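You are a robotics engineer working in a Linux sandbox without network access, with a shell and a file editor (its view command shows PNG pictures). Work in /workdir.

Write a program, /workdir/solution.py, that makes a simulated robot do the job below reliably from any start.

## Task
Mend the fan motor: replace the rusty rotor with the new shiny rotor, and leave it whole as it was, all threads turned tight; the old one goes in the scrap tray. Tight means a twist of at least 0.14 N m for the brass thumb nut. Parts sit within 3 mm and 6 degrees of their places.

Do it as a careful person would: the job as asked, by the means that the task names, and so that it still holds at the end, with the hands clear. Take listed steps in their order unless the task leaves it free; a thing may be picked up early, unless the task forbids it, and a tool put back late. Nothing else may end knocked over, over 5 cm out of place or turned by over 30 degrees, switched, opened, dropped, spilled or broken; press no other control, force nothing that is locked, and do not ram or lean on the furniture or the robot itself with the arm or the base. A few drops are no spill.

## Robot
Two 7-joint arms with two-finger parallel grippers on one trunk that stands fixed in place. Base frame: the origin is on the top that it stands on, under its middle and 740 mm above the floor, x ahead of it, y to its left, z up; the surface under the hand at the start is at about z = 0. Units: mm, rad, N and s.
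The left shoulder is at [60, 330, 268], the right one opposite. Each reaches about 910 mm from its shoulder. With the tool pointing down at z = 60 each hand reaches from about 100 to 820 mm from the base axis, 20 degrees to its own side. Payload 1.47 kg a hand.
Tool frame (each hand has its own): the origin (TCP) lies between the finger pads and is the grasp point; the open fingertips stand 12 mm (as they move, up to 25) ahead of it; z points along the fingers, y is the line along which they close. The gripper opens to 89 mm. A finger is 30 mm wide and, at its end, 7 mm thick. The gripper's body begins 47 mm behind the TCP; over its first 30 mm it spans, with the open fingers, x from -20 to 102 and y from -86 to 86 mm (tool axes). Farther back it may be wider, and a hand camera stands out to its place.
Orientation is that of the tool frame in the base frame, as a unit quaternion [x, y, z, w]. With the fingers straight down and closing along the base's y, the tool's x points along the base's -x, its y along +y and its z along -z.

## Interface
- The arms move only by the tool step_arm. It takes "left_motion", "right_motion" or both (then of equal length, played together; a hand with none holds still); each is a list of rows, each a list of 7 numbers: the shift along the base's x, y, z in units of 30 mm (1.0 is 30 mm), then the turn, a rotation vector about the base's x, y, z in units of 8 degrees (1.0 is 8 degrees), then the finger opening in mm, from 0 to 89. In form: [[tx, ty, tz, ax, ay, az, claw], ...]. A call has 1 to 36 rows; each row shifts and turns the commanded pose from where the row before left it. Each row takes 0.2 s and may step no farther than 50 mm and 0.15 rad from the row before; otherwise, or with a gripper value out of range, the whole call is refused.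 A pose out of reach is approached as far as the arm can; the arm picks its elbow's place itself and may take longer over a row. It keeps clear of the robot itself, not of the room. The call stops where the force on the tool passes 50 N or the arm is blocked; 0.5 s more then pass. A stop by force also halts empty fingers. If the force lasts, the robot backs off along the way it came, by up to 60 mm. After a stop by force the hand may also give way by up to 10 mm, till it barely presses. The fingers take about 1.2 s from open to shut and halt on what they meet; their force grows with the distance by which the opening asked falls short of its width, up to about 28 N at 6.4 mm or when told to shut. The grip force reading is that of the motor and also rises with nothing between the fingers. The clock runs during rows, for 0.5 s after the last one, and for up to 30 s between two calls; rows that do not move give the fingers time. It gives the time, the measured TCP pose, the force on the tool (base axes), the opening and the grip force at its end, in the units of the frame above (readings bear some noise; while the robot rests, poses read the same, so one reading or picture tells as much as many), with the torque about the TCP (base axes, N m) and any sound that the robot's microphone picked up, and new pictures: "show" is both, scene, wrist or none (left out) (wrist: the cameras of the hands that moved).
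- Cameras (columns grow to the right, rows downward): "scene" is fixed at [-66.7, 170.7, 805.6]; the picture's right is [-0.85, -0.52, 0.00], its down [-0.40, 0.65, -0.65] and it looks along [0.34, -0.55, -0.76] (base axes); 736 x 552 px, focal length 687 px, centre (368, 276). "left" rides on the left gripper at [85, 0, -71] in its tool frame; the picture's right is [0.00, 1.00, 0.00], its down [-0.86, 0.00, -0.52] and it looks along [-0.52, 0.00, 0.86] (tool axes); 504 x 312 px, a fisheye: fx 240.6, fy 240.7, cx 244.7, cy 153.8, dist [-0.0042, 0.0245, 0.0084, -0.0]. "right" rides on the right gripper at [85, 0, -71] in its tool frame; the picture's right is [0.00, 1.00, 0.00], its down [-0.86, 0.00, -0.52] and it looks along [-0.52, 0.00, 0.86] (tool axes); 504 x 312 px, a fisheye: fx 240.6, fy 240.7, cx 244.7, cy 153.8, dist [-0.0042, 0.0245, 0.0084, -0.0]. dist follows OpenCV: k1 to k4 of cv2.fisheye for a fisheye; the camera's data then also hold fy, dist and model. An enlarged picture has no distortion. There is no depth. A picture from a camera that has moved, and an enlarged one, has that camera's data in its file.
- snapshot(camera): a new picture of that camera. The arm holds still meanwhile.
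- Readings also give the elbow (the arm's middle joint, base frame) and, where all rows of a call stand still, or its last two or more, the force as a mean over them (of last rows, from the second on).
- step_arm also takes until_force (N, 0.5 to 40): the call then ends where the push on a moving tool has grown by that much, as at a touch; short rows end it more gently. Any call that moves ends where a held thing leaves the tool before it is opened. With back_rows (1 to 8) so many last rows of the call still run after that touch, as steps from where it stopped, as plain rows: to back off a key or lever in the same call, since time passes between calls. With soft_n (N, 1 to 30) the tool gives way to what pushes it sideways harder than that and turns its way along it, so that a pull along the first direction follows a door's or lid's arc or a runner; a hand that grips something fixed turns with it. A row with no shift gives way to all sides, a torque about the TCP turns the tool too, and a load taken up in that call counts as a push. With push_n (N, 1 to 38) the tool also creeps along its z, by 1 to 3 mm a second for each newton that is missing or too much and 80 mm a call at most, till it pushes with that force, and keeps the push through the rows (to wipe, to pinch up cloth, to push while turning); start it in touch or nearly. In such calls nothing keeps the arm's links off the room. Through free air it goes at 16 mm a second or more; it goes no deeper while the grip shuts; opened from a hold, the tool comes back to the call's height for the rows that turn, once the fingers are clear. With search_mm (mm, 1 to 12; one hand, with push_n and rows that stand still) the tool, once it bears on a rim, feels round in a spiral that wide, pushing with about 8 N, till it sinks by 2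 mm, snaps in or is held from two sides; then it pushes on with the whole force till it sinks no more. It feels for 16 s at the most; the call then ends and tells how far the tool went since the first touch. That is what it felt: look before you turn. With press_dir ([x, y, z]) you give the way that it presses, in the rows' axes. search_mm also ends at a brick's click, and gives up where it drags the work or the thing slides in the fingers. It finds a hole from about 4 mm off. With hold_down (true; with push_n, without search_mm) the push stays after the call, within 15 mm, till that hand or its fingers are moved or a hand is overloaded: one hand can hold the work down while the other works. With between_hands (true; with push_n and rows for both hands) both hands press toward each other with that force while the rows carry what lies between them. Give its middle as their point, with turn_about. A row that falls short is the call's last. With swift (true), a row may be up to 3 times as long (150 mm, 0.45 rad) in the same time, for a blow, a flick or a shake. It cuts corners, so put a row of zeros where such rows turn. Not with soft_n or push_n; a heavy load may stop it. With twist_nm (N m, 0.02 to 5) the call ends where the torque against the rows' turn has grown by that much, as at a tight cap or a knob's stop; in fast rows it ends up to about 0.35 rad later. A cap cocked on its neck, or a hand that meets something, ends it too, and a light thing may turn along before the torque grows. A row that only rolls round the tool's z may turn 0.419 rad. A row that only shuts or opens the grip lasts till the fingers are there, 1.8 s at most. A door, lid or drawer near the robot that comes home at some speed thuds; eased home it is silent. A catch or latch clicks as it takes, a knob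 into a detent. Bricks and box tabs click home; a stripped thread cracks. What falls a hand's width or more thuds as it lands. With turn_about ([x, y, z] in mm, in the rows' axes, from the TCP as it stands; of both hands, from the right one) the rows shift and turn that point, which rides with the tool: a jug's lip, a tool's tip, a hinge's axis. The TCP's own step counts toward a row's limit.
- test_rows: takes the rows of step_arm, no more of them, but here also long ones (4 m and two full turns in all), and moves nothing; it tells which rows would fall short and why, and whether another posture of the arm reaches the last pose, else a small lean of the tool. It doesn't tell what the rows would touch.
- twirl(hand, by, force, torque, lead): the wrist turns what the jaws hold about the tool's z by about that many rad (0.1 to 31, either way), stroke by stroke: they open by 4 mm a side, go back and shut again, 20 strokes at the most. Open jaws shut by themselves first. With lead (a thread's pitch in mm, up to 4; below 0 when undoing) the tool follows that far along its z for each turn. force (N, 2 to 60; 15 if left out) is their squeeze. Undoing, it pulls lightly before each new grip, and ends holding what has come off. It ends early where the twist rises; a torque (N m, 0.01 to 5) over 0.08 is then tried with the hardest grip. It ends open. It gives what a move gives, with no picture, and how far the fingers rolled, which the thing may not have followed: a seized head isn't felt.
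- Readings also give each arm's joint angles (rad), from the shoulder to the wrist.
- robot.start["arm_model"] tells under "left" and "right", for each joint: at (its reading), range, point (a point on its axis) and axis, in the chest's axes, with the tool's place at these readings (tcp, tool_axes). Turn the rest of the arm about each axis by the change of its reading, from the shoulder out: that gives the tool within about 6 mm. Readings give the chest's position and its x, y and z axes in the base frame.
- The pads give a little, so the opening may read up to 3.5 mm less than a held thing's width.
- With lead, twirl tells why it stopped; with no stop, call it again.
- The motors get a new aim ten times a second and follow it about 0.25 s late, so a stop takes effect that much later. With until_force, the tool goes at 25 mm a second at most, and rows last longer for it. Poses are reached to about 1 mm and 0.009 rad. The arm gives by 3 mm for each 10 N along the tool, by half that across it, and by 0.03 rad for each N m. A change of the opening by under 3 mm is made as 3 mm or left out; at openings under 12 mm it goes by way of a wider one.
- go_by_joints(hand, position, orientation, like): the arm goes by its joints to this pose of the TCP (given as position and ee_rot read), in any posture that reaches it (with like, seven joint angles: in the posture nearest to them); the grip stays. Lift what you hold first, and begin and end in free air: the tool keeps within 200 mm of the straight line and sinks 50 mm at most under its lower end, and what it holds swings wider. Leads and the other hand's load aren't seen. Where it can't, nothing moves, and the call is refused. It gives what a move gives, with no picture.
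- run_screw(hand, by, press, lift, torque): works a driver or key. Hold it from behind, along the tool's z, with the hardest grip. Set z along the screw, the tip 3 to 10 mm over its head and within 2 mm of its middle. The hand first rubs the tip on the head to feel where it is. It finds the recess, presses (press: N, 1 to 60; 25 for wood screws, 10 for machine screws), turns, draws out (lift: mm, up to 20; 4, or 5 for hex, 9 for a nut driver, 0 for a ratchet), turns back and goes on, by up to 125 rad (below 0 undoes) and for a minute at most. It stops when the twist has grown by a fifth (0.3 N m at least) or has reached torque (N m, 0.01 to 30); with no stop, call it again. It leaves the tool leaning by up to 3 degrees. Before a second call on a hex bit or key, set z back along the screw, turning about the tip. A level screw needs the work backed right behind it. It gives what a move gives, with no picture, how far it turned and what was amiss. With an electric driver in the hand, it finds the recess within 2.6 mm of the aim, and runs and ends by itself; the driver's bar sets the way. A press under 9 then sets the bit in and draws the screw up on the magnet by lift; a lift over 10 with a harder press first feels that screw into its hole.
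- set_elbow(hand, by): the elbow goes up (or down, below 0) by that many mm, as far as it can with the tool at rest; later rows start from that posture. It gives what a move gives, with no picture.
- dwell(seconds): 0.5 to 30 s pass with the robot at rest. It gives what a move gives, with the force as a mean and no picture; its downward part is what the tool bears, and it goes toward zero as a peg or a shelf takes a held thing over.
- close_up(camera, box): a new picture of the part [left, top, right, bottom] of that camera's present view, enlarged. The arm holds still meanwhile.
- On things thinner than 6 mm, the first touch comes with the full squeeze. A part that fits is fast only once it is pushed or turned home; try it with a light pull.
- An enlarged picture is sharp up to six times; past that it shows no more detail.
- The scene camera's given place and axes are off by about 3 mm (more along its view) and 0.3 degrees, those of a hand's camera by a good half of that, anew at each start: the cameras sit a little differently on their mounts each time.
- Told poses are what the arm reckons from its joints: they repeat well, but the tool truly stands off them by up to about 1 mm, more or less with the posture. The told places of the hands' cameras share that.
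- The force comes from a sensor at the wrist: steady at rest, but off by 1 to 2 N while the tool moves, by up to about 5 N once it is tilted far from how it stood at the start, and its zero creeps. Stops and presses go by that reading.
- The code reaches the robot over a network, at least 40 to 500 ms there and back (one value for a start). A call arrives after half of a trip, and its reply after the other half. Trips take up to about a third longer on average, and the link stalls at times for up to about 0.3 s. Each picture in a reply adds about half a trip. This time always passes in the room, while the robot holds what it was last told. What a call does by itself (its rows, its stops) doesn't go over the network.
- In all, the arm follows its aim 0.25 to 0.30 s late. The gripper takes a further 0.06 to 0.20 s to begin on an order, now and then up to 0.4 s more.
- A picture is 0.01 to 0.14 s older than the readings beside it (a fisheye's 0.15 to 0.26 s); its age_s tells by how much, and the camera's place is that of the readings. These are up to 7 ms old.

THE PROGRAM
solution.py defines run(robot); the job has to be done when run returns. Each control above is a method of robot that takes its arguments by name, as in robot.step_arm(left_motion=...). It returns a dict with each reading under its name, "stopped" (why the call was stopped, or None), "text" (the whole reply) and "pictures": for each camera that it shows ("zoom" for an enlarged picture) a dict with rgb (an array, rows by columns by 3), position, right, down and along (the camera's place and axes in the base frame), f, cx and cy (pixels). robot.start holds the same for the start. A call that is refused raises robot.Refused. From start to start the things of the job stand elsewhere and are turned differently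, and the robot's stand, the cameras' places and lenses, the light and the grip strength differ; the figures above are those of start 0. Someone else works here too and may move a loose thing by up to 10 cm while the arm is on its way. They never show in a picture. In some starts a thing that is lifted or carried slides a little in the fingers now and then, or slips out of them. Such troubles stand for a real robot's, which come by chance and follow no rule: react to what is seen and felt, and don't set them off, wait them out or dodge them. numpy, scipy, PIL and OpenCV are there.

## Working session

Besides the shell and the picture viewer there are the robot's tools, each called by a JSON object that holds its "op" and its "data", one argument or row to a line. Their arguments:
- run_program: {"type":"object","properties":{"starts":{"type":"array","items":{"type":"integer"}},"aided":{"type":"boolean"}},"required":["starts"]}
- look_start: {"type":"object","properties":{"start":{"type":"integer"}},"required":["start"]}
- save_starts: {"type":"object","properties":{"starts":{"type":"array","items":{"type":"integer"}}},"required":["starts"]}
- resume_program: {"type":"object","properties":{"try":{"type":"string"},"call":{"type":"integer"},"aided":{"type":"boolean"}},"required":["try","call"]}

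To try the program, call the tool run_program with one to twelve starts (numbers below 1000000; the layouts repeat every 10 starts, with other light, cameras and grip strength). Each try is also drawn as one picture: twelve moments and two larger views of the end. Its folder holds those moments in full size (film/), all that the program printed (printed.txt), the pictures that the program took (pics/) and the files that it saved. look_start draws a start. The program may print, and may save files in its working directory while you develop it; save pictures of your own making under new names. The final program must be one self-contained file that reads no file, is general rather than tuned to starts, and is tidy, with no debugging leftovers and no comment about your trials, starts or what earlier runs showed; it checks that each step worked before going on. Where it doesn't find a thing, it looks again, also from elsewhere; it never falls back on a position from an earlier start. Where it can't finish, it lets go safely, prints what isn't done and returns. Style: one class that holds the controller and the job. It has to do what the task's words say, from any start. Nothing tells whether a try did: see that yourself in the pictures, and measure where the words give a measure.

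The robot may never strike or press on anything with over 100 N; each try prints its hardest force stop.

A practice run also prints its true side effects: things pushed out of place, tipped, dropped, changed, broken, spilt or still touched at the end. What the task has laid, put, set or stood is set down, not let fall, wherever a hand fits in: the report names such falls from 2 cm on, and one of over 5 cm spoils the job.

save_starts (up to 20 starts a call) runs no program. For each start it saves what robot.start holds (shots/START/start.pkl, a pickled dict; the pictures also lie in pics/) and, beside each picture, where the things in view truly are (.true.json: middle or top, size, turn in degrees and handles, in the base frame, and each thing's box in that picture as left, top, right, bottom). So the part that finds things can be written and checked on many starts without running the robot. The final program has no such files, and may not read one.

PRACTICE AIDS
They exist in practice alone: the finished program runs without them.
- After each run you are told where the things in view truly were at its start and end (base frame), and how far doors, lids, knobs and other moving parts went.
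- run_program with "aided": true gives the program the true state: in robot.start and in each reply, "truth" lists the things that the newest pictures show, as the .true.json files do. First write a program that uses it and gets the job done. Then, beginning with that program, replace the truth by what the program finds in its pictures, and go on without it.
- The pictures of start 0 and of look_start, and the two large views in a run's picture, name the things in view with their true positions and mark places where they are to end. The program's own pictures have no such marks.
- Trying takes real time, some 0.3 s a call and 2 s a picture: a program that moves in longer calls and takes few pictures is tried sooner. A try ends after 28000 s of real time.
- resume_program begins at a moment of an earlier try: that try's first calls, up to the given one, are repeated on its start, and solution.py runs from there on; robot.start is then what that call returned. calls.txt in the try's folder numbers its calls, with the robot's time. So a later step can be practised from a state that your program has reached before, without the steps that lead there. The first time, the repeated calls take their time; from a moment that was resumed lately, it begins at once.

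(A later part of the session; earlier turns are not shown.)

```bash
cd /workdir && sed -n 1,520p src/main.py
```

```text
"""Mends the fan motor: swaps the rusty rotor for the shiny one and closes the motor again.

One hand does the work and finds every part with its own camera, by fitting edge models.
Lengths are in mm, headings in degrees; a part's frame has its origin under its middle.
"""
from contextlib import suppress
from functools import cache
from itertools import product
from types import SimpleNamespace

import cv2
import numpy as np
from scipy.optimize import least_squares
from scipy.spatial import KDTree
from scipy.spatial.transform import Rotation

UP = np.array([0.0, 0.0, 1.0])


def turn(rotvec):
    return Rotation.from_rotvec(rotvec).as_matrix()


def rotvec_of(rot):
    return Rotation.from_matrix(rot).as_rotvec()


def yawed(degrees):
    return turn(UP * np.radians(degrees))


def yaw_of(rot):
    return np.degrees(np.arctan2(rot[1, 0], rot[0, 0]))


def wrap(degrees, period=360):
    return (degrees + period / 2) % period - period / 2


def pointing_down(heading, lean=0):
    """The tool's orientation with its fingers down and its camera toward the heading; a lean raises the camera."""
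    return yawed(heading) @ turn([0, -np.radians(lean), 0]) @ np.diag([1.0, -1.0, -1.0])


def angle_between(a, b):
    return np.degrees(np.linalg.norm(rotvec_of(a @ b.T)))


def lean_of(facing):
    return np.degrees(np.arcsin(facing[2, 0]))


def at_height(place, z):
    return np.array([place[0], place[1], z], float)


def apart(a, b):
    return np.linalg.norm(np.asarray(a)[..., :2] - np.asarray(b)[..., :2], axis=-1)


def outside(pose, half, places):
    """How far places lie outside a level rectangle; below 0 inside it."""
    return (np.abs(((places - pose[0]) @ pose[1])[..., :2]) - half).max(-1)


# ---------------------------------------------------------------------------------------------
# Edge models

def ring(radius, z, colour, wall=0.0, count=32, at=(0, 0)):
    """Edge points of a circle: x, y, z, outward normal, height of the wall below it, contrast."""
    angles = (np.arange(count) + 0.5) * 2 * np.pi / count
    return np.array([[at[0] + radius * c, at[1] + radius * s, z, c, s, wall, *colour]
                     for c, s in zip(np.cos(angles), np.sin(angles))])


def box(length, width, z, colour, wall=0.0, count=(12, 9), at=(0, 0), yaw=0):
    """Edge points of a rectangle, in the form that ring gives."""
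    along, across = ((np.arange(n) + 1) / (n + 1) - 0.5 for n in count)
    sides = [[t * length, sign * width / 2, 0, sign] for sign in (-1, 1) for t in along]
    sides += [[sign * length / 2, t * width, sign, 0] for sign in (-1, 1) for t in across]
    rot = yawed(yaw)[:2, :2]
    return np.array([[*rot @ np.add(side[:2], at), z, *rot @ side[2:], wall, *colour] for side in sides])


def shifted(shape, offset):
    return shape + np.r_[offset, np.zeros(6)]


def outline(part, tilt, yaw, line_of_sight):
    """Edge points of a round part at rest with its top tilted toward the yaw; the origin is under its thickest disc."""
    rot, middle = yawed(yaw) @ turn([0, np.radians(tilt), 0]), np.mean(part.discs[0][2:])

    def circle(radius, z):
        return ring(radius, z - middle, DARK)[:, :3] @ rot.T

    def rim(solids, colour, count):
        mask = np.zeros((1000, 1000), np.uint8)
        for points in solids:
            cast = points[:, :2] - points[:, 2:] * line_of_sight[:2] / line_of_sight[2]
            cv2.fillConvexPoly(mask, cv2.convexHull(np.int32(4 * cast + 500.5)), 1)
        line = (cv2.findContours(mask, cv2.RETR_EXTERNAL, cv2.CHAIN_APPROX_NONE)[0][0][:, 0] - 500) / 4
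        normals = (np.roll(line, -4, 0) - np.roll(line, 4, 0))[:, ::-1] * [-1, 1]
        return [[*line[k], height, *normals[k] / np.linalg.norm(normals[k]), 0, *colour]
                for k in np.arange(count) * len(line) // count]

    body = [np.vstack([circle(radius, foot), circle(radius, top)]) for _, radius, foot, top in part.discs]
    height, end_on = -np.vstack(body)[:, 2].min(), rot[:, 2] @ line_of_sight / np.linalg.norm(line_of_sight)
    shape = rim(body, part.colour, 48)
    if part.bore and abs(end_on) > 0.3:
        shape += rim([circle(part.bore, part.height * (end_on < 0))], DARK, 14)
    return np.array(shape)


# Contrasts: weights on the relative red, green and blue inside an edge against outside it.
DARK, PALE, WOOD = (-0.33, -0.33, -0.33), (-1, 0, 1.3), (1.5, -0.5, -1.5)
BLUE, BRASS, RED = (-1, 0, 1), (0, 1, -1), (1, -1, 0)
WHITE, RUST, STEEL = (-0.8, 0, 2.8), (0, 2, -2.6), (-3, 0, 3)
# Ceilings (weights and an offset) let steel stand out against the blue plate too, and rust against shade in the tray.
CEILINGS = {STEEL: (3, 0, -3, 1), RUST: (0, 2, 0, -9.1)}

STUD_OFFSET, SHAFT_TOP, ROTOR_CORE = 48, 165, 39
NUT_SEAT, COVER_SEAT, SPACER_SEAT, ROTOR_SEAT = 115, 90, 95, 40
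PLATE_TOP, REST_TOP, SOCKET_SEAT, TRAY_FLOOR, TRAY_RIM = 10.5, 10, 12, 4, 32
PLATE_HALF, REST_HALF, TRAY_HALF, SOCKET_OFFSET = (80, 60), 100, (90, 65), 55

PLATE = box(159.4, 119.2, PLATE_TOP, BLUE, wall=10)
REST = box(2 * REST_HALF, 2 * REST_HALF, REST_TOP, WOOD, wall=10, count=(9, 9))
SOCKET = ring(4.5, 30, DARK, count=12)
TRAY = box(180, 130, 30, RED, count=(8, 6))
NUT = np.vstack([ring(10.75, 14.5, BRASS, wall=9), ring(2.8, 14.5, DARK, count=10)])
SLOTS = np.vstack([box(13.9, 5.9, 25.2, DARK, count=(3, 1), at=(24, 0), yaw=yaw) for yaw in range(30, 360, 60)])
EARS = np.vstack([ring(radius, 25, colour, count=10, at=(x, 0))
                  for x in (-STUD_OFFSET, STUD_OFFSET) for radius, colour in ((7.5, PALE), (3.4, DARK))])
COVER = np.vstack([SLOTS, EARS, ring(7.3, 42.3, BRASS, count=12)])
SPACER = np.vstack([ring(7.9, 16, PALE, wall=16, count=24), ring(4.7, 16, DARK, count=12)])
ROTOR = ring(21.8, 51.5, PALE, count=40)
RUSTY_ROTOR = ring(21.8, 51.5, RUST, wall=24, count=40)
WALL_SEAM = np.array([[x, 0, 0, 0, 1, 0, *DARK] for x in range(-240, 241, 20)])
LYING_ROTOR = box(32, 42, 26, BRASS, count=(5, 6))
MOTOR = np.vstack([PLATE, shifted(SLOTS, (0, 0, COVER_SEAT)),
                   *(shifted(NUT, (x, 0, NUT_SEAT)) for x in (-STUD_OFFSET, STUD_OFFSET))])


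# ---------------------------------------------------------------------------------------------
# Vision. A view is a picture with its camera; its mount is the measured error of the camera's
# told place and axes.

def make_view(picture, mount):
    return SimpleNamespace(cam=picture, mount=mount, rgb=picture['rgb'].astype(np.float32) + 12,
                           eye=np.array(picture['position'], float),
                           axes=np.array([picture[key] for key in ('right', 'down', 'along')], float))


def project(view, points, mount=None):
    cam, mount = view.cam, view.mount if mount is None else mount
    local = ((points - view.eye) @ view.axes.T - mount[:3]) @ turn(mount[3:])
    if cam.get('model') == 'fisheye':
        off = np.maximum(np.hypot(local[..., 0], local[..., 1]), 1e-6)
        angle = np.arctan2(off, local[..., 2])
        scale = angle * np.polyval([*cam['dist'][::-1], 1], angle ** 2) / off
    else:
        scale = 1 / np.maximum(local[..., 2], 1e-6)
    return local[..., :2] * (scale * cam['f'])[..., None] + [cam['cx'], cam['cy']]


def colours(view, points):
    """The colours at a two-dimensional array of points, NaN outside the picture."""
    pixels = (project(view, points) - 0.5).astype(np.float32)
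    return cv2.remap(view.rgb, pixels, None, cv2.INTER_LINEAR, borderValue=(np.nan,) * 3)


def level_grid(centre, half, step):
    axes = [c + step * np.arange(-h, h + 1) for c, h in zip(centre, half)]
    return np.stack(np.broadcast_arrays(axes[0][:, None], axes[1], centre[2]), -1)


def search(view, shape, centre, reach, step, yaws=(0,), ruled_out=None):
    """Finds the best match of an upright shape at the centre's height: place, turn and score."""
    pad = int(np.hypot(shape[:, 0], shape[:, 1]).max() / step) + 4
    half = (np.broadcast_to(reach, 2) / step).astype(int)
    grid, layers = level_grid(centre, half + pad, step), {}

    def window(array, offset):
        i, j = np.round(offset / step).astype(int) + pad
        return array[i:i + 2 * half[0] + 1, j:j + 2 * half[1] + 1]

    def contrast(point, normal, z, colour):
        key = (z, *colour)
        if key not in layers:
            logs = np.log(colours(view, grid + z * UP))
            layers[key] = logs @ np.float32(colour)
            if ceiling := CEILINGS.get(key[1:]):
                layers[key] = np.minimum(layers[key], logs @ np.float32(ceiling[:3]) + ceiling[3])
        return window(layers[key], point - 1.3 * step * normal) - window(layers[key], point + 1.3 * step * normal)

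    places, scores = window(grid, np.zeros(2)), []
    for yaw in yaws:
        rot, total = yawed(yaw)[:2, :2], 0
        for edge in shape:
            point, normal = rot @ edge[:2], rot @ edge[3:5]
            value = contrast(point, normal, edge[2], edge[6:])
            if edge[5]:
                facing = places[..., :2] @ normal < (view.eye[:2] - point) @ normal
                value = np.where(facing, contrast(point, normal, edge[2] - edge[5], edge[6:]), value)
            total = total + np.nan_to_num(np.clip(value / 0.3, -0.5, 1))
        scores.append(total / len(shape))
    scores = np.array(scores)
    if ruled_out:
        scores[:, ruled_out(places)] = -1
    k, i, j = np.unravel_index(np.argmax(scores), scores.shape)
    return places[i, j].copy(), yawed(yaws[k]), float(scores[k, i, j])


def best_of(matches):
    return max(matches, key=lambda match: match[2])


def edges(view, shape, place, rot, mount, reach):
    """Seeks each of a shape's edges within reach along its normal.

    Gives the model points that found one, the pixels found, the vectors that turn a pixel error
    into millimetres across the edge, and the share of the model that lies in the picture.
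    """
    view = SimpleNamespace(**{**vars(view), 'mount': mount})
    points, normals = shape[:, :3].copy(), np.c_[shape[:, 3:5], np.zeros(len(shape))]
    facing = np.sum(((view.eye - place) @ rot - points) * normals, 1) > 0
    points[:, 2] -= facing * shape[:, 5]
    world, outward = place + points @ rot.T, normals @ rot.T
    sideways, pixel = np.cross(rot[:, 2], outward), project(view, world)
    stretch = np.stack([project(view, world + way) - pixel for way in (outward, sideways)], -1)
    gauge = np.linalg.pinv(stretch)[:, 0]
    step = np.median(np.linalg.norm(gauge, axis=1)) / 2
    shifts = np.arange(-int(reach / step) - 8, int(reach / step) + 9) * step
    line = world[:, None] + shifts[:, None] * outward[:, None]
    profile = sum(colours(view, line + k * step * sideways[:, None]) for k in (-3, 0, 3))
    seen = np.isfinite(profile).all((1, 2))
    profile, shifts, each = np.nan_to_num(profile, nan=1), shifts[5:-5], np.arange(len(shape))
    inner, outer = (sum(profile[:, k:k + len(shifts)] for k in ks) for ks in (range(5), range(6, 11)))
    value = np.sum(2 * (inner - outer) / (inner + outer) * shape[:, None, 6:], -1)
    peak = (value >= np.roll(value, 1, 1)) & (value > np.roll(value, -1, 1))
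    best = np.argmax((peak * np.tanh(value / 0.4) / (1 + (shifts / reach) ** 2))[:, 3:-3], 1) + 3
    good = seen & peak[each, best] & (value[each, best] > 0.1)
    near = best[:, None] + np.arange(-3, 4)
    jump = (inner - outer)[each[:, None], near]
    weight = np.sum(jump * jump[:, 3:4], -1)
    weight = np.maximum(weight - 0.75 * weight.max(1, keepdims=True), 1e-9)
    shift = np.sum(weight * shifts[near], 1) / weight.sum(1)
    return points[good], project(view, world + shift[:, None] * outward)[good], gauge[good], seen.mean()


def fit(views, shape, place, rot, slack, reach, mount_slack=(0,) * 6):
    """Fits a shape's pose to its edges in the views.

    slack is how far the pose may be off, in mm and rad along the shape's own axes; mount_slack is
    the same for the camera. Gives the pose, the mount and the share of the edges that agree.
    """
    spread = np.r_[slack, mount_slack]
    free = spread > 0

    def unpack(values):
        change = np.zeros(len(spread))
        change[free] = values * spread[free]
        return place + rot @ change[:3], rot @ turn(change[3:6]), views[0].mount + change[6:]

    def errors(values):
        now_place, now_rot, mount = unpack(values)
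        return np.concatenate([np.sum((project(view, now_place + points @ now_rot.T, mount) - pixels) * gauge, 1)
                               for view, (points, pixels, gauge, _) in zip(views, found)])

    values = np.zeros(free.sum())
    distance = np.linalg.norm(place + rot @ shape[:, :3].mean(0) - views[0].eye)
    grain = max(0.15, 0.5 * distance / views[0].cam['f'])
    for width in (reach, reach / 2, reach / 4, 0):
        width = max(width, 4 * grain)
        found = [edges(view, shape, *unpack(values), width) for view in views]
        for _ in range(4):
            error = errors(values)
            slope = np.array([errors(values + 1e-3 * unit) - error for unit in np.eye(len(values))]) / 1e-3
            weighted = slope / (1 + (4 * error / width) ** 2) / grain ** 2
            values -= np.linalg.solve(weighted @ slope.T + np.eye(len(values)), weighted @ error + values)
    seen = max(sum(f[3] for f in found), 0.6 * len(views)) * len(shape)
    return (*unpack(values), np.sum(np.abs(errors(values)) < 3 * grain) / seen)


def clutter(views, centre, reach):
    """Points of the table around the centre that have the colour of wood in none of the views, and its two ends."""
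    step, bare = 6, False
    grid = level_grid(at_height(centre, 0), np.array(reach) // step, step)
    for view in views:
        red, green, blue = cv2.GaussianBlur(np.log(colours(view, grid)), (3, 3), 0.6).transpose(2, 0, 1)
        warmth, redness, light = (c - np.nanpercentile(c, 60) for c in (red - blue, red - green, red))
        wood = (warmth > -0.15) & (warmth < 0.8) & (redness < 0.45) & (light > -0.7)
        bare = bare | cv2.erode(wood.astype(np.uint8), np.ones((3, 3), np.uint8))
    bare[:, [0, -1]] = 0
    return grid[bare == 0]


# ---------------------------------------------------------------------------------------------
# The job

def make_part(name, shape, colour, discs, bore, tilts, grip, width, opening, entry):
    """A part's measures and state.

    discs (x, radius, foot, top) make up its body, the thickest first; tilts are those at which it can
    come to rest. grip is the TCP's height over its foot, entry the height over its seat at which it is
    clear of the motor. spot is the place kept free for it; a stray part may lie in any of its tilts.
    """
    return SimpleNamespace(
        name=name, shape=shape, colour=colour, discs=discs, bore=bore, tilts=tilts,
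        grip=grip, width=width, opening=opening, entry=entry,
        radius=max(abs(disc[0]) + disc[1] for disc in discs), height=max(disc[3] for disc in discs),
        place=None, rot=np.eye(3), tilt=0, seat=None, spot=None, in_motor=True, handled=False, stray=False)


@cache
def hand_points(opening):
    """Points on the outside of the hand, in the tool's frame."""
    plates = [(-15, 15, opening / 2 + 10, z) for z in (25, 10, -5)]
    plates += [(-20, 20, opening / 2 + 45, z) for z in (-18, -32, -47, -62)]
    plates += [(0, 102, 35, z) for z in (-47, -65, -85)] + [(-60, 60, 70, z) for z in range(-77, -300, -36)]
    return np.array([[x, y, z] for back, front, side, z in plates
                     for x in np.linspace(back, front, int((front - back) / 12) + 2)
                     for y in np.linspace(-side, side, int(side / 6) + 2)])


class FanMotorJob:
    TRAVEL_HEIGHT = 280
    ARM_LENGTH = 620                # how far out the hand gets at that height
    HAND_RADIUS = 130               # with the camera and a margin
    FINGERS = 25.4                  # from the TCP to the tips of nearly shut fingers
    LOOK_HEIGHT = SHAFT_TOP + 32    # the fingertips just clear the shaft
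    TWISTS = sorted(range(-135, 136, 15), key=abs)
    ROLL_ROW = 23.5                 # degrees in a row that only rolls
    PITCH = 1.0                     # of the studs' thread
    PRELOAD = 1.0                   # mm by which the hand leads a nut that it turns
    TIGHT = 0.14                    # N m

    def __init__(self, robot):
        self.robot, self.reply = robot, robot.start
        self.troubles = RuntimeError, InterruptedError, robot.Refused
        self.hand = self.aim = self.zero = self.held = self.hold = None
        self.claw, self.steady, self.mount, self.blocked = 89, True, np.zeros(6), []
        self.motor = self.rest = self.tray = self.wall = self.sockets = self.clutter = None
        nut, rotor = [(0, 10.75, 5, 14.5), (0, 6, 0, 5)], [(0, 22, 27, 51), (0, 19, 23, 55), (0, 4, 0, 125)]
        cover = [(0, 38, 0, 25), (0, 12, 25, 42), (-STUD_OFFSET, 8, 20, 25), (STUD_OFFSET, 8, 20, 25)]
        self.nuts = [make_part(f'{which} nut', NUT, BRASS, nut, 2.8, (0, 48, 90, 180), 28, 21.6, 32, 10)
                     for which in ('first', 'second')]
        self.cover = make_part('cover', COVER, PALE, cover, 0, (), 55, 23.5, 40, 56)
        self.spacer = make_part('spacer', SPACER, WHITE, [(0, 8, 0, 16)], 4.7, (0, 90), 31.4, 15.4, 28, 70)
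        self.old_rotor = make_part('rusty rotor', RUSTY_ROTOR, RUST, rotor, 0, (90, 80), 115, 7.8, 26, 56)
        self.new_rotor = make_part('shiny rotor', ROTOR, STEEL, rotor, 0, (90, 80), 115, 7.8, 26, 56)
        self.rotors = [self.new_rotor, self.old_rotor]
        self.parts = [*self.nuts, self.cover, self.spacer, *self.rotors]

    # ---- readings

    def use(self, hand):
        self.hand = hand
        self.aim = self.pose()

    def reading(self, name):
        return np.array(self.reply[f'{self.hand}_{name}'], float)

    def pose(self):
        return self.reading('position'), Rotation.from_quat(self.reading('ee_rot')).as_matrix()

    def shoulder(self, hand=None):
        return at_height(self.robot.start['arm_model'][hand or self.hand]['point'][0], 0)

    def outward(self, place):
        """The heading from the shoulder to the place: with it the wrist is in the middle of its range."""
        way = place - self.shoulder()
        return np.degrees(np.arctan2(way[1], way[0]))

    def twist(self):
        """How far the hand is rolled from the middle of the wrist's range."""
        return wrap(yaw_of(self.aim[1]) - self.outward(self.aim[0]))

    def tare(self):
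        self.zero = np.r_[self.reading('contact_force'), self.reading('ft_torque')]

    def load(self):
        """Force and torque on the hand since it was last tared."""
        return np.r_[self.reading('contact_force'), self.reading('ft_torque')] - self.zero

    def gripping(self, part):
        return min(abs(self.reading('opening') - width) for width in (part.width, 2 * part.radius)) < 2.5

    def note(self, reply, aim=None):
        """Takes in the reply to a move; aim is the commanded pose, where it is not the measured one."""
        self.reply, self.steady = reply, False
        self.aim = aim or self.pose()
        if self.held and not self.gripping(self.held):
            raise InterruptedError(f'the {self.held.name} slipped out of the fingers')

    # ---- motion

    def row(self, shift=(0, 0, 0), rotvec=(0, 0, 0)):
        return [*map(float, np.divide(shift, 30)), *map(float, np.degrees(rotvec) / 8), self.claw]

    def claw_row(self, opening):
        self.claw = opening
        return self.row()

    def roll_rows(self, degrees):
        count = int(abs(degrees) / self.ROLL_ROW) + 1
        return [self.row(rotvec=UP * np.radians(degrees) / count)] * count

    def play(self, rows, **guards):
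        """Runs rows on the working hand; tells whether they were stopped."""
        for first in range(0, len(rows), 36):
            batch, (place, rot) = rows[first:first + 36], self.aim
            for row in np.array(batch):
                place, rot = place + 30 * row[:3], turn(np.radians(8 * row[3:6])) @ rot
            reply = self.robot.step_arm(**{f'{self.hand}_motion': batch}, **guards)
            diverted = reply['stopped'] or 'out of reach' in reply['text'] or 'push_n' in guards
            self.note(reply, None if diverted else (place, rot))
            if reply['stopped']:
                return True
        return False

    def move(self, place, rot=None, pace=45, **guards):
        """Goes straight to a pose; tells whether it was stopped."""
        shift, rotvec = place - self.aim[0], np.zeros(3) if rot is None else rotvec_of(rot @ self.aim[1].T)
        count = int(max(np.linalg.norm(shift) / pace, np.linalg.norm(rotvec) / 0.14)) + 1
        return self.play([self.row(shift / count, rotvec / count)] * count, **guards)

    def reach(self, place, rot=None, pace=45):
        """Goes to a pose through free air, and makes sure that it is there."""
        if self.move(place, rot, pace) or np.linalg.norm(self.pose()[0] - place) > 4:
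            raise RuntimeError('the hand cannot get to a place')

    def feel_down(self, height, force):
        """Goes down to this height at most; tells whether it touched something."""
        return self.move(at_height(self.aim[0], height), pace=4, until_force=force)

    def rise(self, height):
        if self.aim[0][2] < height - 2:
            self.move(at_height(self.aim[0], height), pace=35)

    def roll_to(self, heading):
        degrees = wrap(heading - self.outward(self.aim[0])) - self.twist()
        if abs(degrees) > 8:
            self.play(self.roll_rows(degrees))

    def in_reach(self, *poses):
        """Tells whether the arm can go through these poses from where it is."""
        rows, (here, facing) = [], self.aim
        for place, rot in poses:
            rows.append(self.row(place - here, rotvec_of(rot @ facing.T)))
            here, facing = place, rot
        return 'every row is in reach' in self.robot.test_rows(**{f'{self.hand}_motion': rows})['text']

    def can_get_to(self, tcp, facing):
        """Tells whether the arm can swing over a pose, turn to it and come down to it."""
        ends = [(self.outward(place), apart(place, self.shoulder())) for place in (self.aim[0], tcp)]
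        arc = [(self.shoulder() + yawed(outward) @ [radius, 0, self.TRAVEL_HEIGHT], pointing_down(outward))
               for outward, radius in np.linspace(*ends, 4)]
        turns = [(arc[-1][0], rot) for rot in (pointing_down(yaw_of(facing)), facing)]
        return abs(wrap(yaw_of(facing) - self.outward(tcp))) < 150 and self.in_reach(*arc, *turns, (tcp, facing))

    def posture(self, place, rot):
        """Joint angles for a pose, with the elbow in the upright plane through shoulder and tool."""
        model, chest = self.robot.start['arm_model'][self.hand], self.robot.start['chest position']

        def miss(angles):
            spin, shift = np.eye(3), np.array(chest, float)
            for axis, point, told, angle in zip(model['axis'], model['point'], model['at'], angles):
                joint = turn(np.multiply(axis, angle - told))
                spin, shift = spin @ joint, shift + spin @ (point - joint @ point)
            return np.r_[(spin @ model['tcp'] + shift - place) / 100,
                         rotvec_of(spin @ np.transpose(model['tool_axes']) @ rot.T), 0.01 * angles[2]]

        low, high = np.transpose(model['range'])
        outward = self.outward(place)
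        guess = [np.radians(outward), -0.3, 0, 2.2, 0, 1.3, np.radians(wrap(outward - yaw_of(rot)))]
        return least_squares(miss, np.clip(guess, low + 0.03, high - 0.03), bounds=(low + 0.02, high - 0.02)).x

    def swing(self, place):
        """Goes by the joints to a place, or as near as arm and wall allow, and ends with the camera outward."""
        if self.wall:
            place = place + self.wall[1][:, 1] * max(self.HAND_RADIUS - self.off_wall(place), 0)
        rot = pointing_down(self.outward(place))
        place = place - rot[:, 0] * max(apart(place, self.shoulder()) - self.ARM_LENGTH, 0)
        try:
            self.note(self.robot.go_by_joints(
                hand=self.hand, position=place.tolist(), orientation=Rotation.from_matrix(rot).as_quat().tolist(),
                like=self.posture(place, rot).tolist()))
        except self.robot.Refused:
            self.roll_to(self.outward(self.aim[0]))
            self.move(place, rot, pace=30)

    def route(self, start, end):
        """Places to swing through, so that the hand does not sweep out over what stands behind the work."""
        ends, shoulder = np.array([start, end]), self.shoulder()
        radius = max(apart(ends.mean(0), shoulder), 230)
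        if apart(ends, shoulder).mean() < radius + 35:
            return [end]
        via = shoulder + radius * yawed(self.outward(ends.mean(0)))[:, 0]
        return self.route(start, via) + self.route(via, end)

    def travel(self, place, height=TRAVEL_HEIGHT):
        """Goes high over a place."""
        self.rise(min(height, self.TRAVEL_HEIGHT))
        for stop in self.route(self.aim[0], place) if height <= self.TRAVEL_HEIGHT else [place]:
            self.swing(at_height(stop, height))

    def park(self, hand, aside=0):
        """Puts a hand high up before its shoulder; an elbow that stands far out is drawn in first."""
        self.use(hand)
        if abs(self.reading('elbow')[1]) > abs(self.shoulder()[1]) + 70:
            self.note(self.robot.set_elbow(hand=hand, by=120))
        self.travel(self.shoulder() + [300, aside, 0], 420)

    # ---- looking

    def come_to_rest(self):
        """Pictures are older than the readings, so they are true only once the arm has stood a while."""
        if not self.steady:
            self.note(self.robot.dwell(seconds=0.5), self.aim)
```

```bash
cd /workdir && sed -n 520,950p src/main.py
```

```text
            self.note(self.robot.dwell(seconds=0.5), self.aim)
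            self.steady = True

    def snapshot(self):
        self.come_to_rest()
        return make_view(self.robot.snapshot(camera=self.hand)['pictures'][self.hand], self.mount)

    def look(self, point, size):
        """An enlarged picture of a region of this size about the point."""
        self.come_to_rest()
        start, (here, facing) = self.robot.start, self.pose()
        start_rot = Rotation.from_quat(start[f'{self.hand}_ee_rot']).as_matrix()
        point = start[f'{self.hand}_position'] + start_rot @ facing.T @ (point - here)
        view = make_view(start['pictures'][self.hand], self.mount)
        limit = np.array(view.rgb.shape[1::-1])
        half = np.clip(size / 2 * view.cam['f'] / np.linalg.norm(point - view.eye), 42, limit[1] / 2)
        middle = np.clip(project(view, point), half, limit - half)
        corners = [int(round(c)) for c in (*(middle - half), *(middle + half))]
        return make_view(self.robot.close_up(camera=self.hand, box=corners)['pictures']['zoom'], self.mount)

    def find_flat(self, view, shape, centre, reach, period, least):
        """The pose of a large thing on the table, or None."""
        place, rot, score = search(view, shape, at_height(centre, 0), reach, 4, np.arange(0, period, 4))
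        return fit([view], shape, place, rot, (8, 8, 0, 0, 0, 0.1), 8)[:2] if score > least else None

    def follow(self, name, shape, pose, size, period, least):
        """Goes over a large thing and measures its pose anew, wherever nearby it has got to."""
        place, rot = pose
        for aside in ((0, 0, 0), (0, 0, 0), (40, 60, 0), (0, 0, 0), (40, -60, 0), (0, 0, 0)):
            self.travel(place + aside)
            if not any(aside):
                found = fit([self.look(place, size)], shape, place, rot, (4, 4, 0, 0, 0, 0.05), 6)
                if found[3] > least and apart(found[0], place) < 8:
                    return found[:2]
            found = self.find_flat(self.snapshot(), shape, place, 150, period, 0.55)
            if found:
                place, rot = found[0], yawed(yaw_of(rot) + wrap(yaw_of(found[1]) - yaw_of(rot), period))
        raise RuntimeError(f'the {name} is not to be seen')

    def visit_motor(self):
        self.motor = self.follow('motor', PLATE, self.motor, 210, 180, 0.55)

    def visit_rest(self):
        before, self.rest = self.rest, self.follow('parts rest', REST, self.rest, 300, 90, 0.55)
        for part in self.loose_parts():
            if outside(before, REST_HALF, part.place) < 0:
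                part.place = self.rest[0] + self.rest[1] @ before[1].T @ (part.place - before[0])

    def visit_tray(self):
        self.tray = self.follow('scrap tray', TRAY, self.tray, 260, 180, 0.45)

    def seat_of(self, part):
        """Where the part belongs in the motor as it now stands."""
        return self.motor[0] + self.motor[1] @ part.seat[0], self.motor[1] @ part.seat[1]

    def remember_seat(self, part):
        if not part.handled:
            part.seat = self.motor[1].T @ (part.place - self.motor[0]), self.motor[1].T @ part.rot

    def survey(self):
        """Finds motor, rest, tray and wall from both hands, and gives the job to the hand nearer the motor."""
        views = {}
        for hand in ('left', 'right'):
            self.park(hand)
        for hand in ('left', 'right'):
            self.use(hand)
            views[hand] = self.snapshot()
        place = best_of(search(view, PLATE, np.array([240.0, 0, 0]), (160, 600), 4, np.arange(0, 180, 4))
                        for view in views.values())[0]
        working, idle = sorted(views, key=lambda hand: apart(self.shoulder(hand), place))
        self.use(working)
        view = views[working]
        for aside in (0, 100, 200, None):
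            middle = at_height((240, place[1]), 0)
            self.motor = self.motor or self.find_flat(view, PLATE, middle, (160, 450), 180, 0.55)
            self.rest = self.rest or self.find_flat(view, REST, middle, (160, 450), 90, 0.7)
            self.tray = self.tray or self.find_flat(view, TRAY, middle, (160, 450), 180, 0.7)
            if self.motor and self.rest and self.tray:
                break
            if aside is None:
                raise RuntimeError('motor, parts rest and tray are not all to be seen')
            self.travel(self.shoulder() * [1, 1 - aside / 330, 0] + [260, 0, 0], 450)
            view = self.snapshot()
        self.travel(self.shoulder() + [420, 0, 0], 420)
        self.clutter = clutter([*views.values(), self.snapshot()], (320, self.motor[0][1]), (340, 760))
        beyond = at_height((300, self.tray[0][1] - 400), 0)
        self.wall = search(views['right'], WALL_SEAM, beyond, (0, 250), 4, np.arange(-12, 12, 0.5))[:2]
        side = np.sign(self.shoulder(idle)[1])
        if side * self.rest[0][1] > 40:
            self.park(idle, self.rest[0][1])
        self.use(working)

    def calibrate(self):
        """Measures the camera's mount and the motor together, from three headings."""
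        for _ in range(3):
            place, rot = self.motor
            self.travel(place, 230)
            views = []
            for twist in (0, -75, 75):
                self.roll_to(self.outward(place) + twist)
                views.append(self.look(at_height(place, 70), 210))
            near = yaw_of(rot) + np.arange(-12, 13, 2)
            guesses = [search(view, MOTOR, place, 25, 1.5, near) for view in views]
            place, rot = np.mean([guess[0] for guess in guesses], 0), guesses[0][1]
            place, rot, mount, share = fit(views, MOTOR, place, rot, (3, 3, 0, 0, 0, 0.05), 4,
                                           (2, 2, 2.5, 0.005, 0.005, 0.005))
            if share > 0.6:
                break
            self.visit_motor()
        else:
            raise RuntimeError('the motor is not recognised')
        self.motor, self.mount = (place, rot), mount
        for nut, x in zip(self.nuts, (STUD_OFFSET, -STUD_OFFSET)):
            nut.seat = np.array([x, 0, NUT_SEAT]), np.eye(3)
        for part, z in ((self.cover, COVER_SEAT), (self.spacer, SPACER_SEAT)):
            part.seat = z * UP, np.eye(3)

    def study_rest(self):
        """Finds the shiny rotor and the two sockets, which stand in corners of the rest."""
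        for twist in (0, 60, -60):
            self.visit_rest()
            place, rot = self.rest
            self.roll_to(self.outward(place) + twist)
            view = self.look(at_height(place, 40), 260)
            corners = [place + rot @ [x, y, 0] for x in (-SOCKET_OFFSET, SOCKET_OFFSET)
                       for y in (-SOCKET_OFFSET, SOCKET_OFFSET)]
            full = best_of(search(view, ROTOR, corner + SOCKET_SEAT * UP, 8, 1.5) for corner in corners)
            empty = best_of(search(view, SOCKET, corner, 6, 1) for corner in corners if apart(corner, full[0]) > 20)
            if full[2] > 0.5:
                self.new_rotor.place, self.new_rotor.in_motor = full[0], False
                self.sockets = [rot.T @ (at_height(found[0], SOCKET_SEAT) - place) for found in (full, empty)]
                return
        raise RuntimeError('the shiny rotor is not to be seen')

    def plan_spots(self):
        """Keeps a spot free for each part that comes off, clear of all else that was seen on the table."""
        strange = (apart(self.clutter, self.motor[0]) > 120) & (outside(self.tray, TRAY_HALF, self.clutter) > 35)
        self.clutter = self.clutter[strange & (outside(self.rest, REST_HALF, self.clutter) > 15)]
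        for part in (self.cover, self.spacer, *self.nuts):
            self.choose_spot(part)

    # ---- room for the parts and the hand

    def loose_parts(self, besides=None):
        return [part for part in self.parts if not (part.in_motor or part is besides or part is self.held)]

    def loose_discs(self, besides):
        """The loose parts as upright cylinders: place, radius, top."""
        return [(part.place + x * part.rot[:, 0], radius, part.place[2] + top) for part in self.loose_parts(besides)
                for x, radius, _, top in (part.discs[:1] if part.tilt else part.discs)]

    def rest_discs(self):
        return [(socket, 14, 30) for socket in self.socket_places()]

    def motor_top(self):
        return at_height(self.motor[0], NUT_SEAT if self.cover.in_motor else COVER_SEAT + 1)

    def socket_places(self):
        return [self.rest[0] + self.rest[1] @ socket for socket in self.sockets]

    def floor_at(self, places):
        floors = [((socket, self.rest[1]), 5, SOCKET_SEAT) for socket in self.socket_places()]
        floors += [(self.rest, REST_HALF, REST_TOP), (self.motor, PLATE_HALF, PLATE_TOP),
                   (self.tray, TRAY_HALF, TRAY_FLOOR)]
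        return np.max([top * (outside(pose, half, places) < 0) for pose, half, top in floors], 0)

    def off_wall(self, places):
        return (places - self.wall[0]) @ self.wall[1][:, 1]

    def leeway(self, places):
        """How far places on the table lie inside the area where the hand works freely."""
        own, other = apart(places, self.shoulder()), apart(places, self.shoulder() * [1, -1, 1])
        return np.min([own - 215, self.ARM_LENGTH - own, other - 245, apart(places, (0, 0)) - 115,
                       places[..., 0] - 70, 500 - places[..., 0], self.off_wall(places) - self.HAND_RADIUS], 0)

    def obstacles(self, part):
        """What stands around, other than the part, as upright cylinders: x, y, radius, top."""
        (motor, rot), tray = self.motor, self.tray
        things = [(motor, 40, self.motor_top()[2] - 3), (motor, 8, SHAFT_TOP), ((25, 0), 55, 400)]
        things += [(motor + x * rot[:, 0], 11, NUT_SEAT + 15) for x in (-STUD_OFFSET, STUD_OFFSET)]
        things += [(tray[0] + tray[1] @ point, 5, TRAY_RIM) for point in TRAY[:, :3]]
        things += [(self.shoulder(hand), 70, 400) for hand in ('left', 'right')]
        things += [(self.wall[0] - 5000 * self.wall[1][:, 1], 5030, 900), *self.rest_discs(), *self.loose_discs(part)]
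        things += [(other.spot, other.radius, other.spot[2] + other.discs[0][3]) for other in self.parts
                   if other is not part and other.spot is not None and not other.handled]
        return np.array([[place[0], place[1], radius, top] for place, radius, top in things])

    def hand_room(self, part, grips):
        """For each grip (place, turn, opening) at a part, the least gap to whatever reaches up to the hand."""
        things, strange = self.obstacles(part), KDTree(self.clutter[:, :2])
        for tcp, rot, opening in grips:
            points = tcp + hand_points(opening) @ rot.T
            gaps = apart(points[:, None], things) - things[:, 2]
            off_clutter = strange.query(points[:, :2])[0]
            yield np.min(gaps[points[:, 2:] < things[:, 3] + 3],
                         initial=off_clutter.min() - 20 * np.mean(off_clutter < 5))

    def first_feasible(self, part, grips, gaps):
        """The first of these grips that is in reach and untried, with the widest of these gaps round it; or None."""
        grips = [grip for grip in grips if not any(
            apart(grip[0], tcp) < 8 and angle_between(grip[1], facing) < 20 for tcp, facing in self.blocked)]
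        for wider, gap in zip((np.inf, *gaps), gaps):
            for grip, room in zip(grips, self.hand_room(part, grips)):
                if gap < room <= wider and self.can_get_to(*grip[:2]):
                    return grip
        return None

    def upright_grip(self, part, place, gaps):
        """A grip from straight above at the part as it would stand at this place, or None."""
        facings = [pointing_down(self.outward(place) + twist) for twist in self.TWISTS]
        return self.first_feasible(part, [(place + part.grip * UP, facing, part.opening) for facing in facings], gaps)

    def free_spots(self, part):
        """Places on the rest or the table that have room all round and are well in reach, best first."""
        grid = level_grid((280, round(self.motor[0][1], -1), 0), (20, 70), 10).reshape(-1, 3)
        grid = grid[(apart(grid, self.rest[0]) < 430) | (apart(grid, self.tray[0]) < 260)]
        edge, leeway = outside(self.rest, REST_HALF, grid), self.leeway(grid)
        radius = max(part.radius, part.height / 2 - 15 if part.tilt else 0)
        room = np.min([outside(self.motor, PLATE_HALF, grid), outside(self.tray, TRAY_HALF, grid),
                       np.where(edge < 0, 10 - edge + radius - part.discs[0][1], edge),
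                       KDTree(self.clutter).query(grid)[0] + radius - 60,
                       *(apart(grid, thing) - thing[2] for thing in self.obstacles(part))], 0) - radius
        shows_well = (edge < 0) & (part.shape is not NUT)
        merit = np.minimum(leeway, 80) + np.minimum(room, 40) + 40 * shows_well - 0.1 * apart(grid, self.rest[0])
        if part.spot is not None:
            merit += 200 * (apart(grid, part.spot) < 5)
        grid[:, 2] = self.floor_at(grid)
        usable = (leeway > 5) & (room > 20)
        return grid[usable][np.argsort(-merit[usable])]

    def choose_spot(self, part):
        """Settles where the part is to wait, and gives the grip at it there."""
        for place in self.free_spots(part)[::4]:
            if grip := self.upright_grip(part, place, (14, 12)):
                part.spot = place
                return grip
        raise RuntimeError(f'there is no room to put the {part.name} down')

    # ---- handling

    def sight(self, part, reach):
        """Measures the part's pose from near by; tells whether it is there."""
        view = self.look(part.place + part.shape[:, 2].mean() * UP, 2 * part.radius + 2 * reach + 20)
        is_cover = part is self.cover
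        yaws = yaw_of(part.rot) + (np.arange(-90, 90, 3) if is_cover else np.zeros(1))
        place, rot, score = search(view, part.shape, part.place, reach, 0.8, yaws)
        place, rot, _, share = fit([view], part.shape, place, rot, (2, 2, 0, 0, 0, 0.05 * is_cover), 2)
        if score < (0.7 if part in self.rotors else 0.4) or share < 0.35 or score + share < 0.95:
            return False
        part.place, part.rot = place, rot
        return True

    def sight_stray(self, part, reach):
        """Seeks the part in each of its tilts; tells whether it is there."""
        size, outward = max(part.height, 2 * part.radius), self.outward(part.place)
        view = self.look(part.place + part.radius * UP, 1.5 * size + 2 * reach + 20)
        ways = [(tilt, outward + twist) for tilt in part.tilts
                for twist in np.arange(0, 360, min(400 / size, 10) if tilt % 180 else 360)]
        place, _, score, tilt, yaw = best_of(
            (*search(view, outline(part, *way, part.place - view.eye), part.place, reach, 0.35 + size / 80), *way)
            for way in ways)
        if score < 0.68:
            return False
        part.place, part.rot, part.tilt, part.stray = place, yawed(yaw), tilt, True
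        return True

    def candidates(self, part):
        """Yields the places that may hold a loose part: where it was last, then what a look round shows."""
        def ruled_out(places):
            return np.any([self.leeway(places) < -85, KDTree(self.clutter[:, :2]).query(places[..., :2])[0] < 8,
                           *(apart(places, place) < radius + 4 for place, radius, _ in known)], 0)

        yield part.place
        self.visit_rest()
        yield part.place
        last, known = at_height(part.place, 5), self.rest_discs() + self.loose_discs(part)
        if part is self.cover:
            shape, step, yaws = COVER, 1.5, yaw_of(part.rot) + np.arange(-90, 90, 4)
        elif part in self.rotors:
            shape, step, yaws = outline(part, 90, 0, UP), 2.5, range(0, 360, 4)
        else:
            shape, step, yaws = ring(0.9 * part.radius + 1, part.radius, part.colour), part.radius / 4, (0,)
        around = [last + distance * yawed(yaw)[:, 0] for distance in (130, 260) for yaw in range(0, 360, 60)]
        around = [place for place in around if self.leeway(place) > -75 and apart(self.clutter, place).min() > 40]
        perches = [self.motor_top()] if part.bore else []
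        for lookout in (last, *perches, self.motor[0], self.rest[0], self.tray[0], *around):
            self.travel(lookout)
            view, on_motor = self.look(lookout, 360), lookout[2] > TRAY_RIM
            for _ in range(3):
                place, part.rot, score = search(view, shape, lookout, 36 if on_motor else 130, step, yaws, ruled_out)
                if score < (0.4 if part is self.cover else 0.55):
                    break
                yield place if on_motor else at_height(place, self.floor_at(place))
                known.append((place, 6, 0))

    def locate(self, part):
        """Brings the hand over a loose part, wherever it has got to; tells whether it was found."""
        for place in self.candidates(part):
            part.place, part.tilt = place, 0
            self.travel(place)
            if self.sight(part, 12) or part.tilts and self.sight_stray(part, 22):
                return True
        return False

    def close_on(self, part, grip=None):
        """Lowers the open fingers round the part and shuts them; tells whether they hold it."""
        tcp, facing, opening = grip or (part.place + part.grip * UP, pointing_down(yaw_of(self.aim[1])), part.opening)
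        self.claw = opening
        self.reach(at_height(tcp, self.aim[0][2]), facing)
        if self.move(tcp, until_force=4) and not (grip and self.aim[0][2] < tcp[2] + part.radius / 2):
            self.blocked.append((tcp, facing))
            return False
        self.play([self.claw_row(0), self.row()])
        if not self.gripping(part):
            self.play([self.claw_row(opening)])
            return False
        here, facing = self.pose()
        self.held, self.hold = part, (facing.T @ (part.place - here) * [1, 0, 1], facing.T @ part.rot)
        part.handled = True
        return True

    def release(self):
        part, self.held = self.held, None
        here, facing = self.pose()
        part.place, part.rot = here + facing @ self.hold[0], yawed(yaw_of(facing @ self.hold[1]))
        self.play([self.claw_row(float(self.reading('opening')) + part.opening - part.width), self.row()])

    def lift(self, distance):
        """Draws the held part straight up, and fails if it sticks."""
        part, height = self.held, self.aim[0][2] + distance
        for _ in range(3):
            if not self.move(at_height(self.aim[0], height), until_force=9):
                return
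        self.release()
        raise RuntimeError(f'the {part.name} sticks')

    def feel_shaft(self):
        """How far over its seat the rotor in the motor stands, by a touch with shut fingers; None if there is none."""
        seated, self.claw = at_height(self.seat_of(self.cover)[0], SHAFT_TOP + self.FINGERS), self.new_rotor.opening
        self.reach(seated + 30 * UP)
        self.play([self.claw_row(0)])
        touched, height = self.feel_down(seated[2] - 8, 3), self.aim[0][2] - seated[2]
        self.reach(seated + 30 * UP)
        return height if touched else None

    def take_from_motor(self, part):
        """Draws a part off the motor's axis, if it is there; one that fell back may stand higher than its seat."""
        raised = 0
        for attempt in range(3):
            self.visit_motor()
            if part.handled and part in self.rotors and (raised := self.feel_shaft()) is None:
                return
            part.place, part.rot = self.seat_of(part)
            part.place[2] += raised
            self.claw = part.opening
            self.reach(at_height(part.place, self.LOOK_HEIGHT + raised))
            if part not in self.rotors and not self.sight(part, 4) and not attempt:
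                continue
            self.remember_seat(part)
            if self.close_on(part):
                return self.lift(part.entry + 5)
            if part.handled:
                raised += self.aim[0][2] - part.place[2] - part.grip + 3

    def try_to_take(self, part):
        """Takes a part that has been located; a stray one is only set right."""
        if part.stray:
            return (self.rescue_rotor if part in self.rotors else self.rescue)(part)
        if not (grip := self.upright_grip(part, part.place, (14, 9, 5, 2, -2, -6, -12, -22))):
            part.stray = part.bore > 0
            return
        tcp, facing, self.claw = grip
        self.roll_to(yaw_of(facing))
        self.reach(at_height(tcp, self.LOOK_HEIGHT), facing)
        if self.move(part.place + (part.height + 40) * UP, until_force=5):
            self.blocked.append((tcp, facing))
        elif self.sight(part, 5) and self.close_on(part):
            self.lift(25)

    def make_room(self, part, place):
        """Finds the other loose parts round a place anew; a free hand takes away a larger one that is in the way."""
        for other in self.loose_parts(part):
            if other not in self.rotors and apart(other.place, place) < 200 and self.locate(other):
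                if not self.held and other.radius > part.radius and apart(other.place, place) < other.radius + 15:
                    self.take_off(other)

    def pick_up(self, part):
        """Takes a part from the rest or the table."""
        for _ in range(10):
            if not self.locate(part):
                raise RuntimeError(f'the {part.name} is not to be seen')
            hindrances = len(self.blocked)
            self.try_to_take(part)
            if self.held:
                return
            if len(self.blocked) > hindrances:
                self.make_room(part, part.place)
        raise RuntimeError(f'the {part.name} cannot be picked up')

    def take_out(self, part):
        """Gets the part into the hand if it is in the motor."""
        if part.in_motor:
            (self.unscrew if part.shape is NUT else self.take_from_motor)(part)
            part.in_motor, part.place = False, at_height(part.place, PLATE_TOP)

    def put_aside(self, part):
        """Sets the held part down: a rotor in a socket, any other on a free spot."""
        for _ in range(3):
            if part in self.rotors or outside(self.rest, REST_HALF, part.spot) < part.radius + 110:
                self.visit_rest()
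            if part in self.rotors:
                socket = self.socket_places()[self.rotors.index(part)]
                if self.insert(part, socket, (-3, 15)):
                    part.place = socket
                    return
                continue
            tcp, facing, _ = self.choose_spot(part)
            self.travel(tcp)
            self.roll_to(yaw_of(facing))
            self.reach(tcp + 45 * UP, facing, pace=35)
            if self.feel_down(tcp[2] - 15, 2.5) and self.pose()[0][2] < tcp[2] + 12:
                self.release()
                part.place[2] = part.spot[2]
                return self.rise(self.TRAVEL_HEIGHT)
            self.clutter = np.vstack([self.clutter, at_height(tcp, 0)])
            self.make_room(part, tcp)
        raise RuntimeError(f'the {part.name} cannot be set down')

    def take_off(self, part):
        self.take_out(part)
        if not self.held:
```

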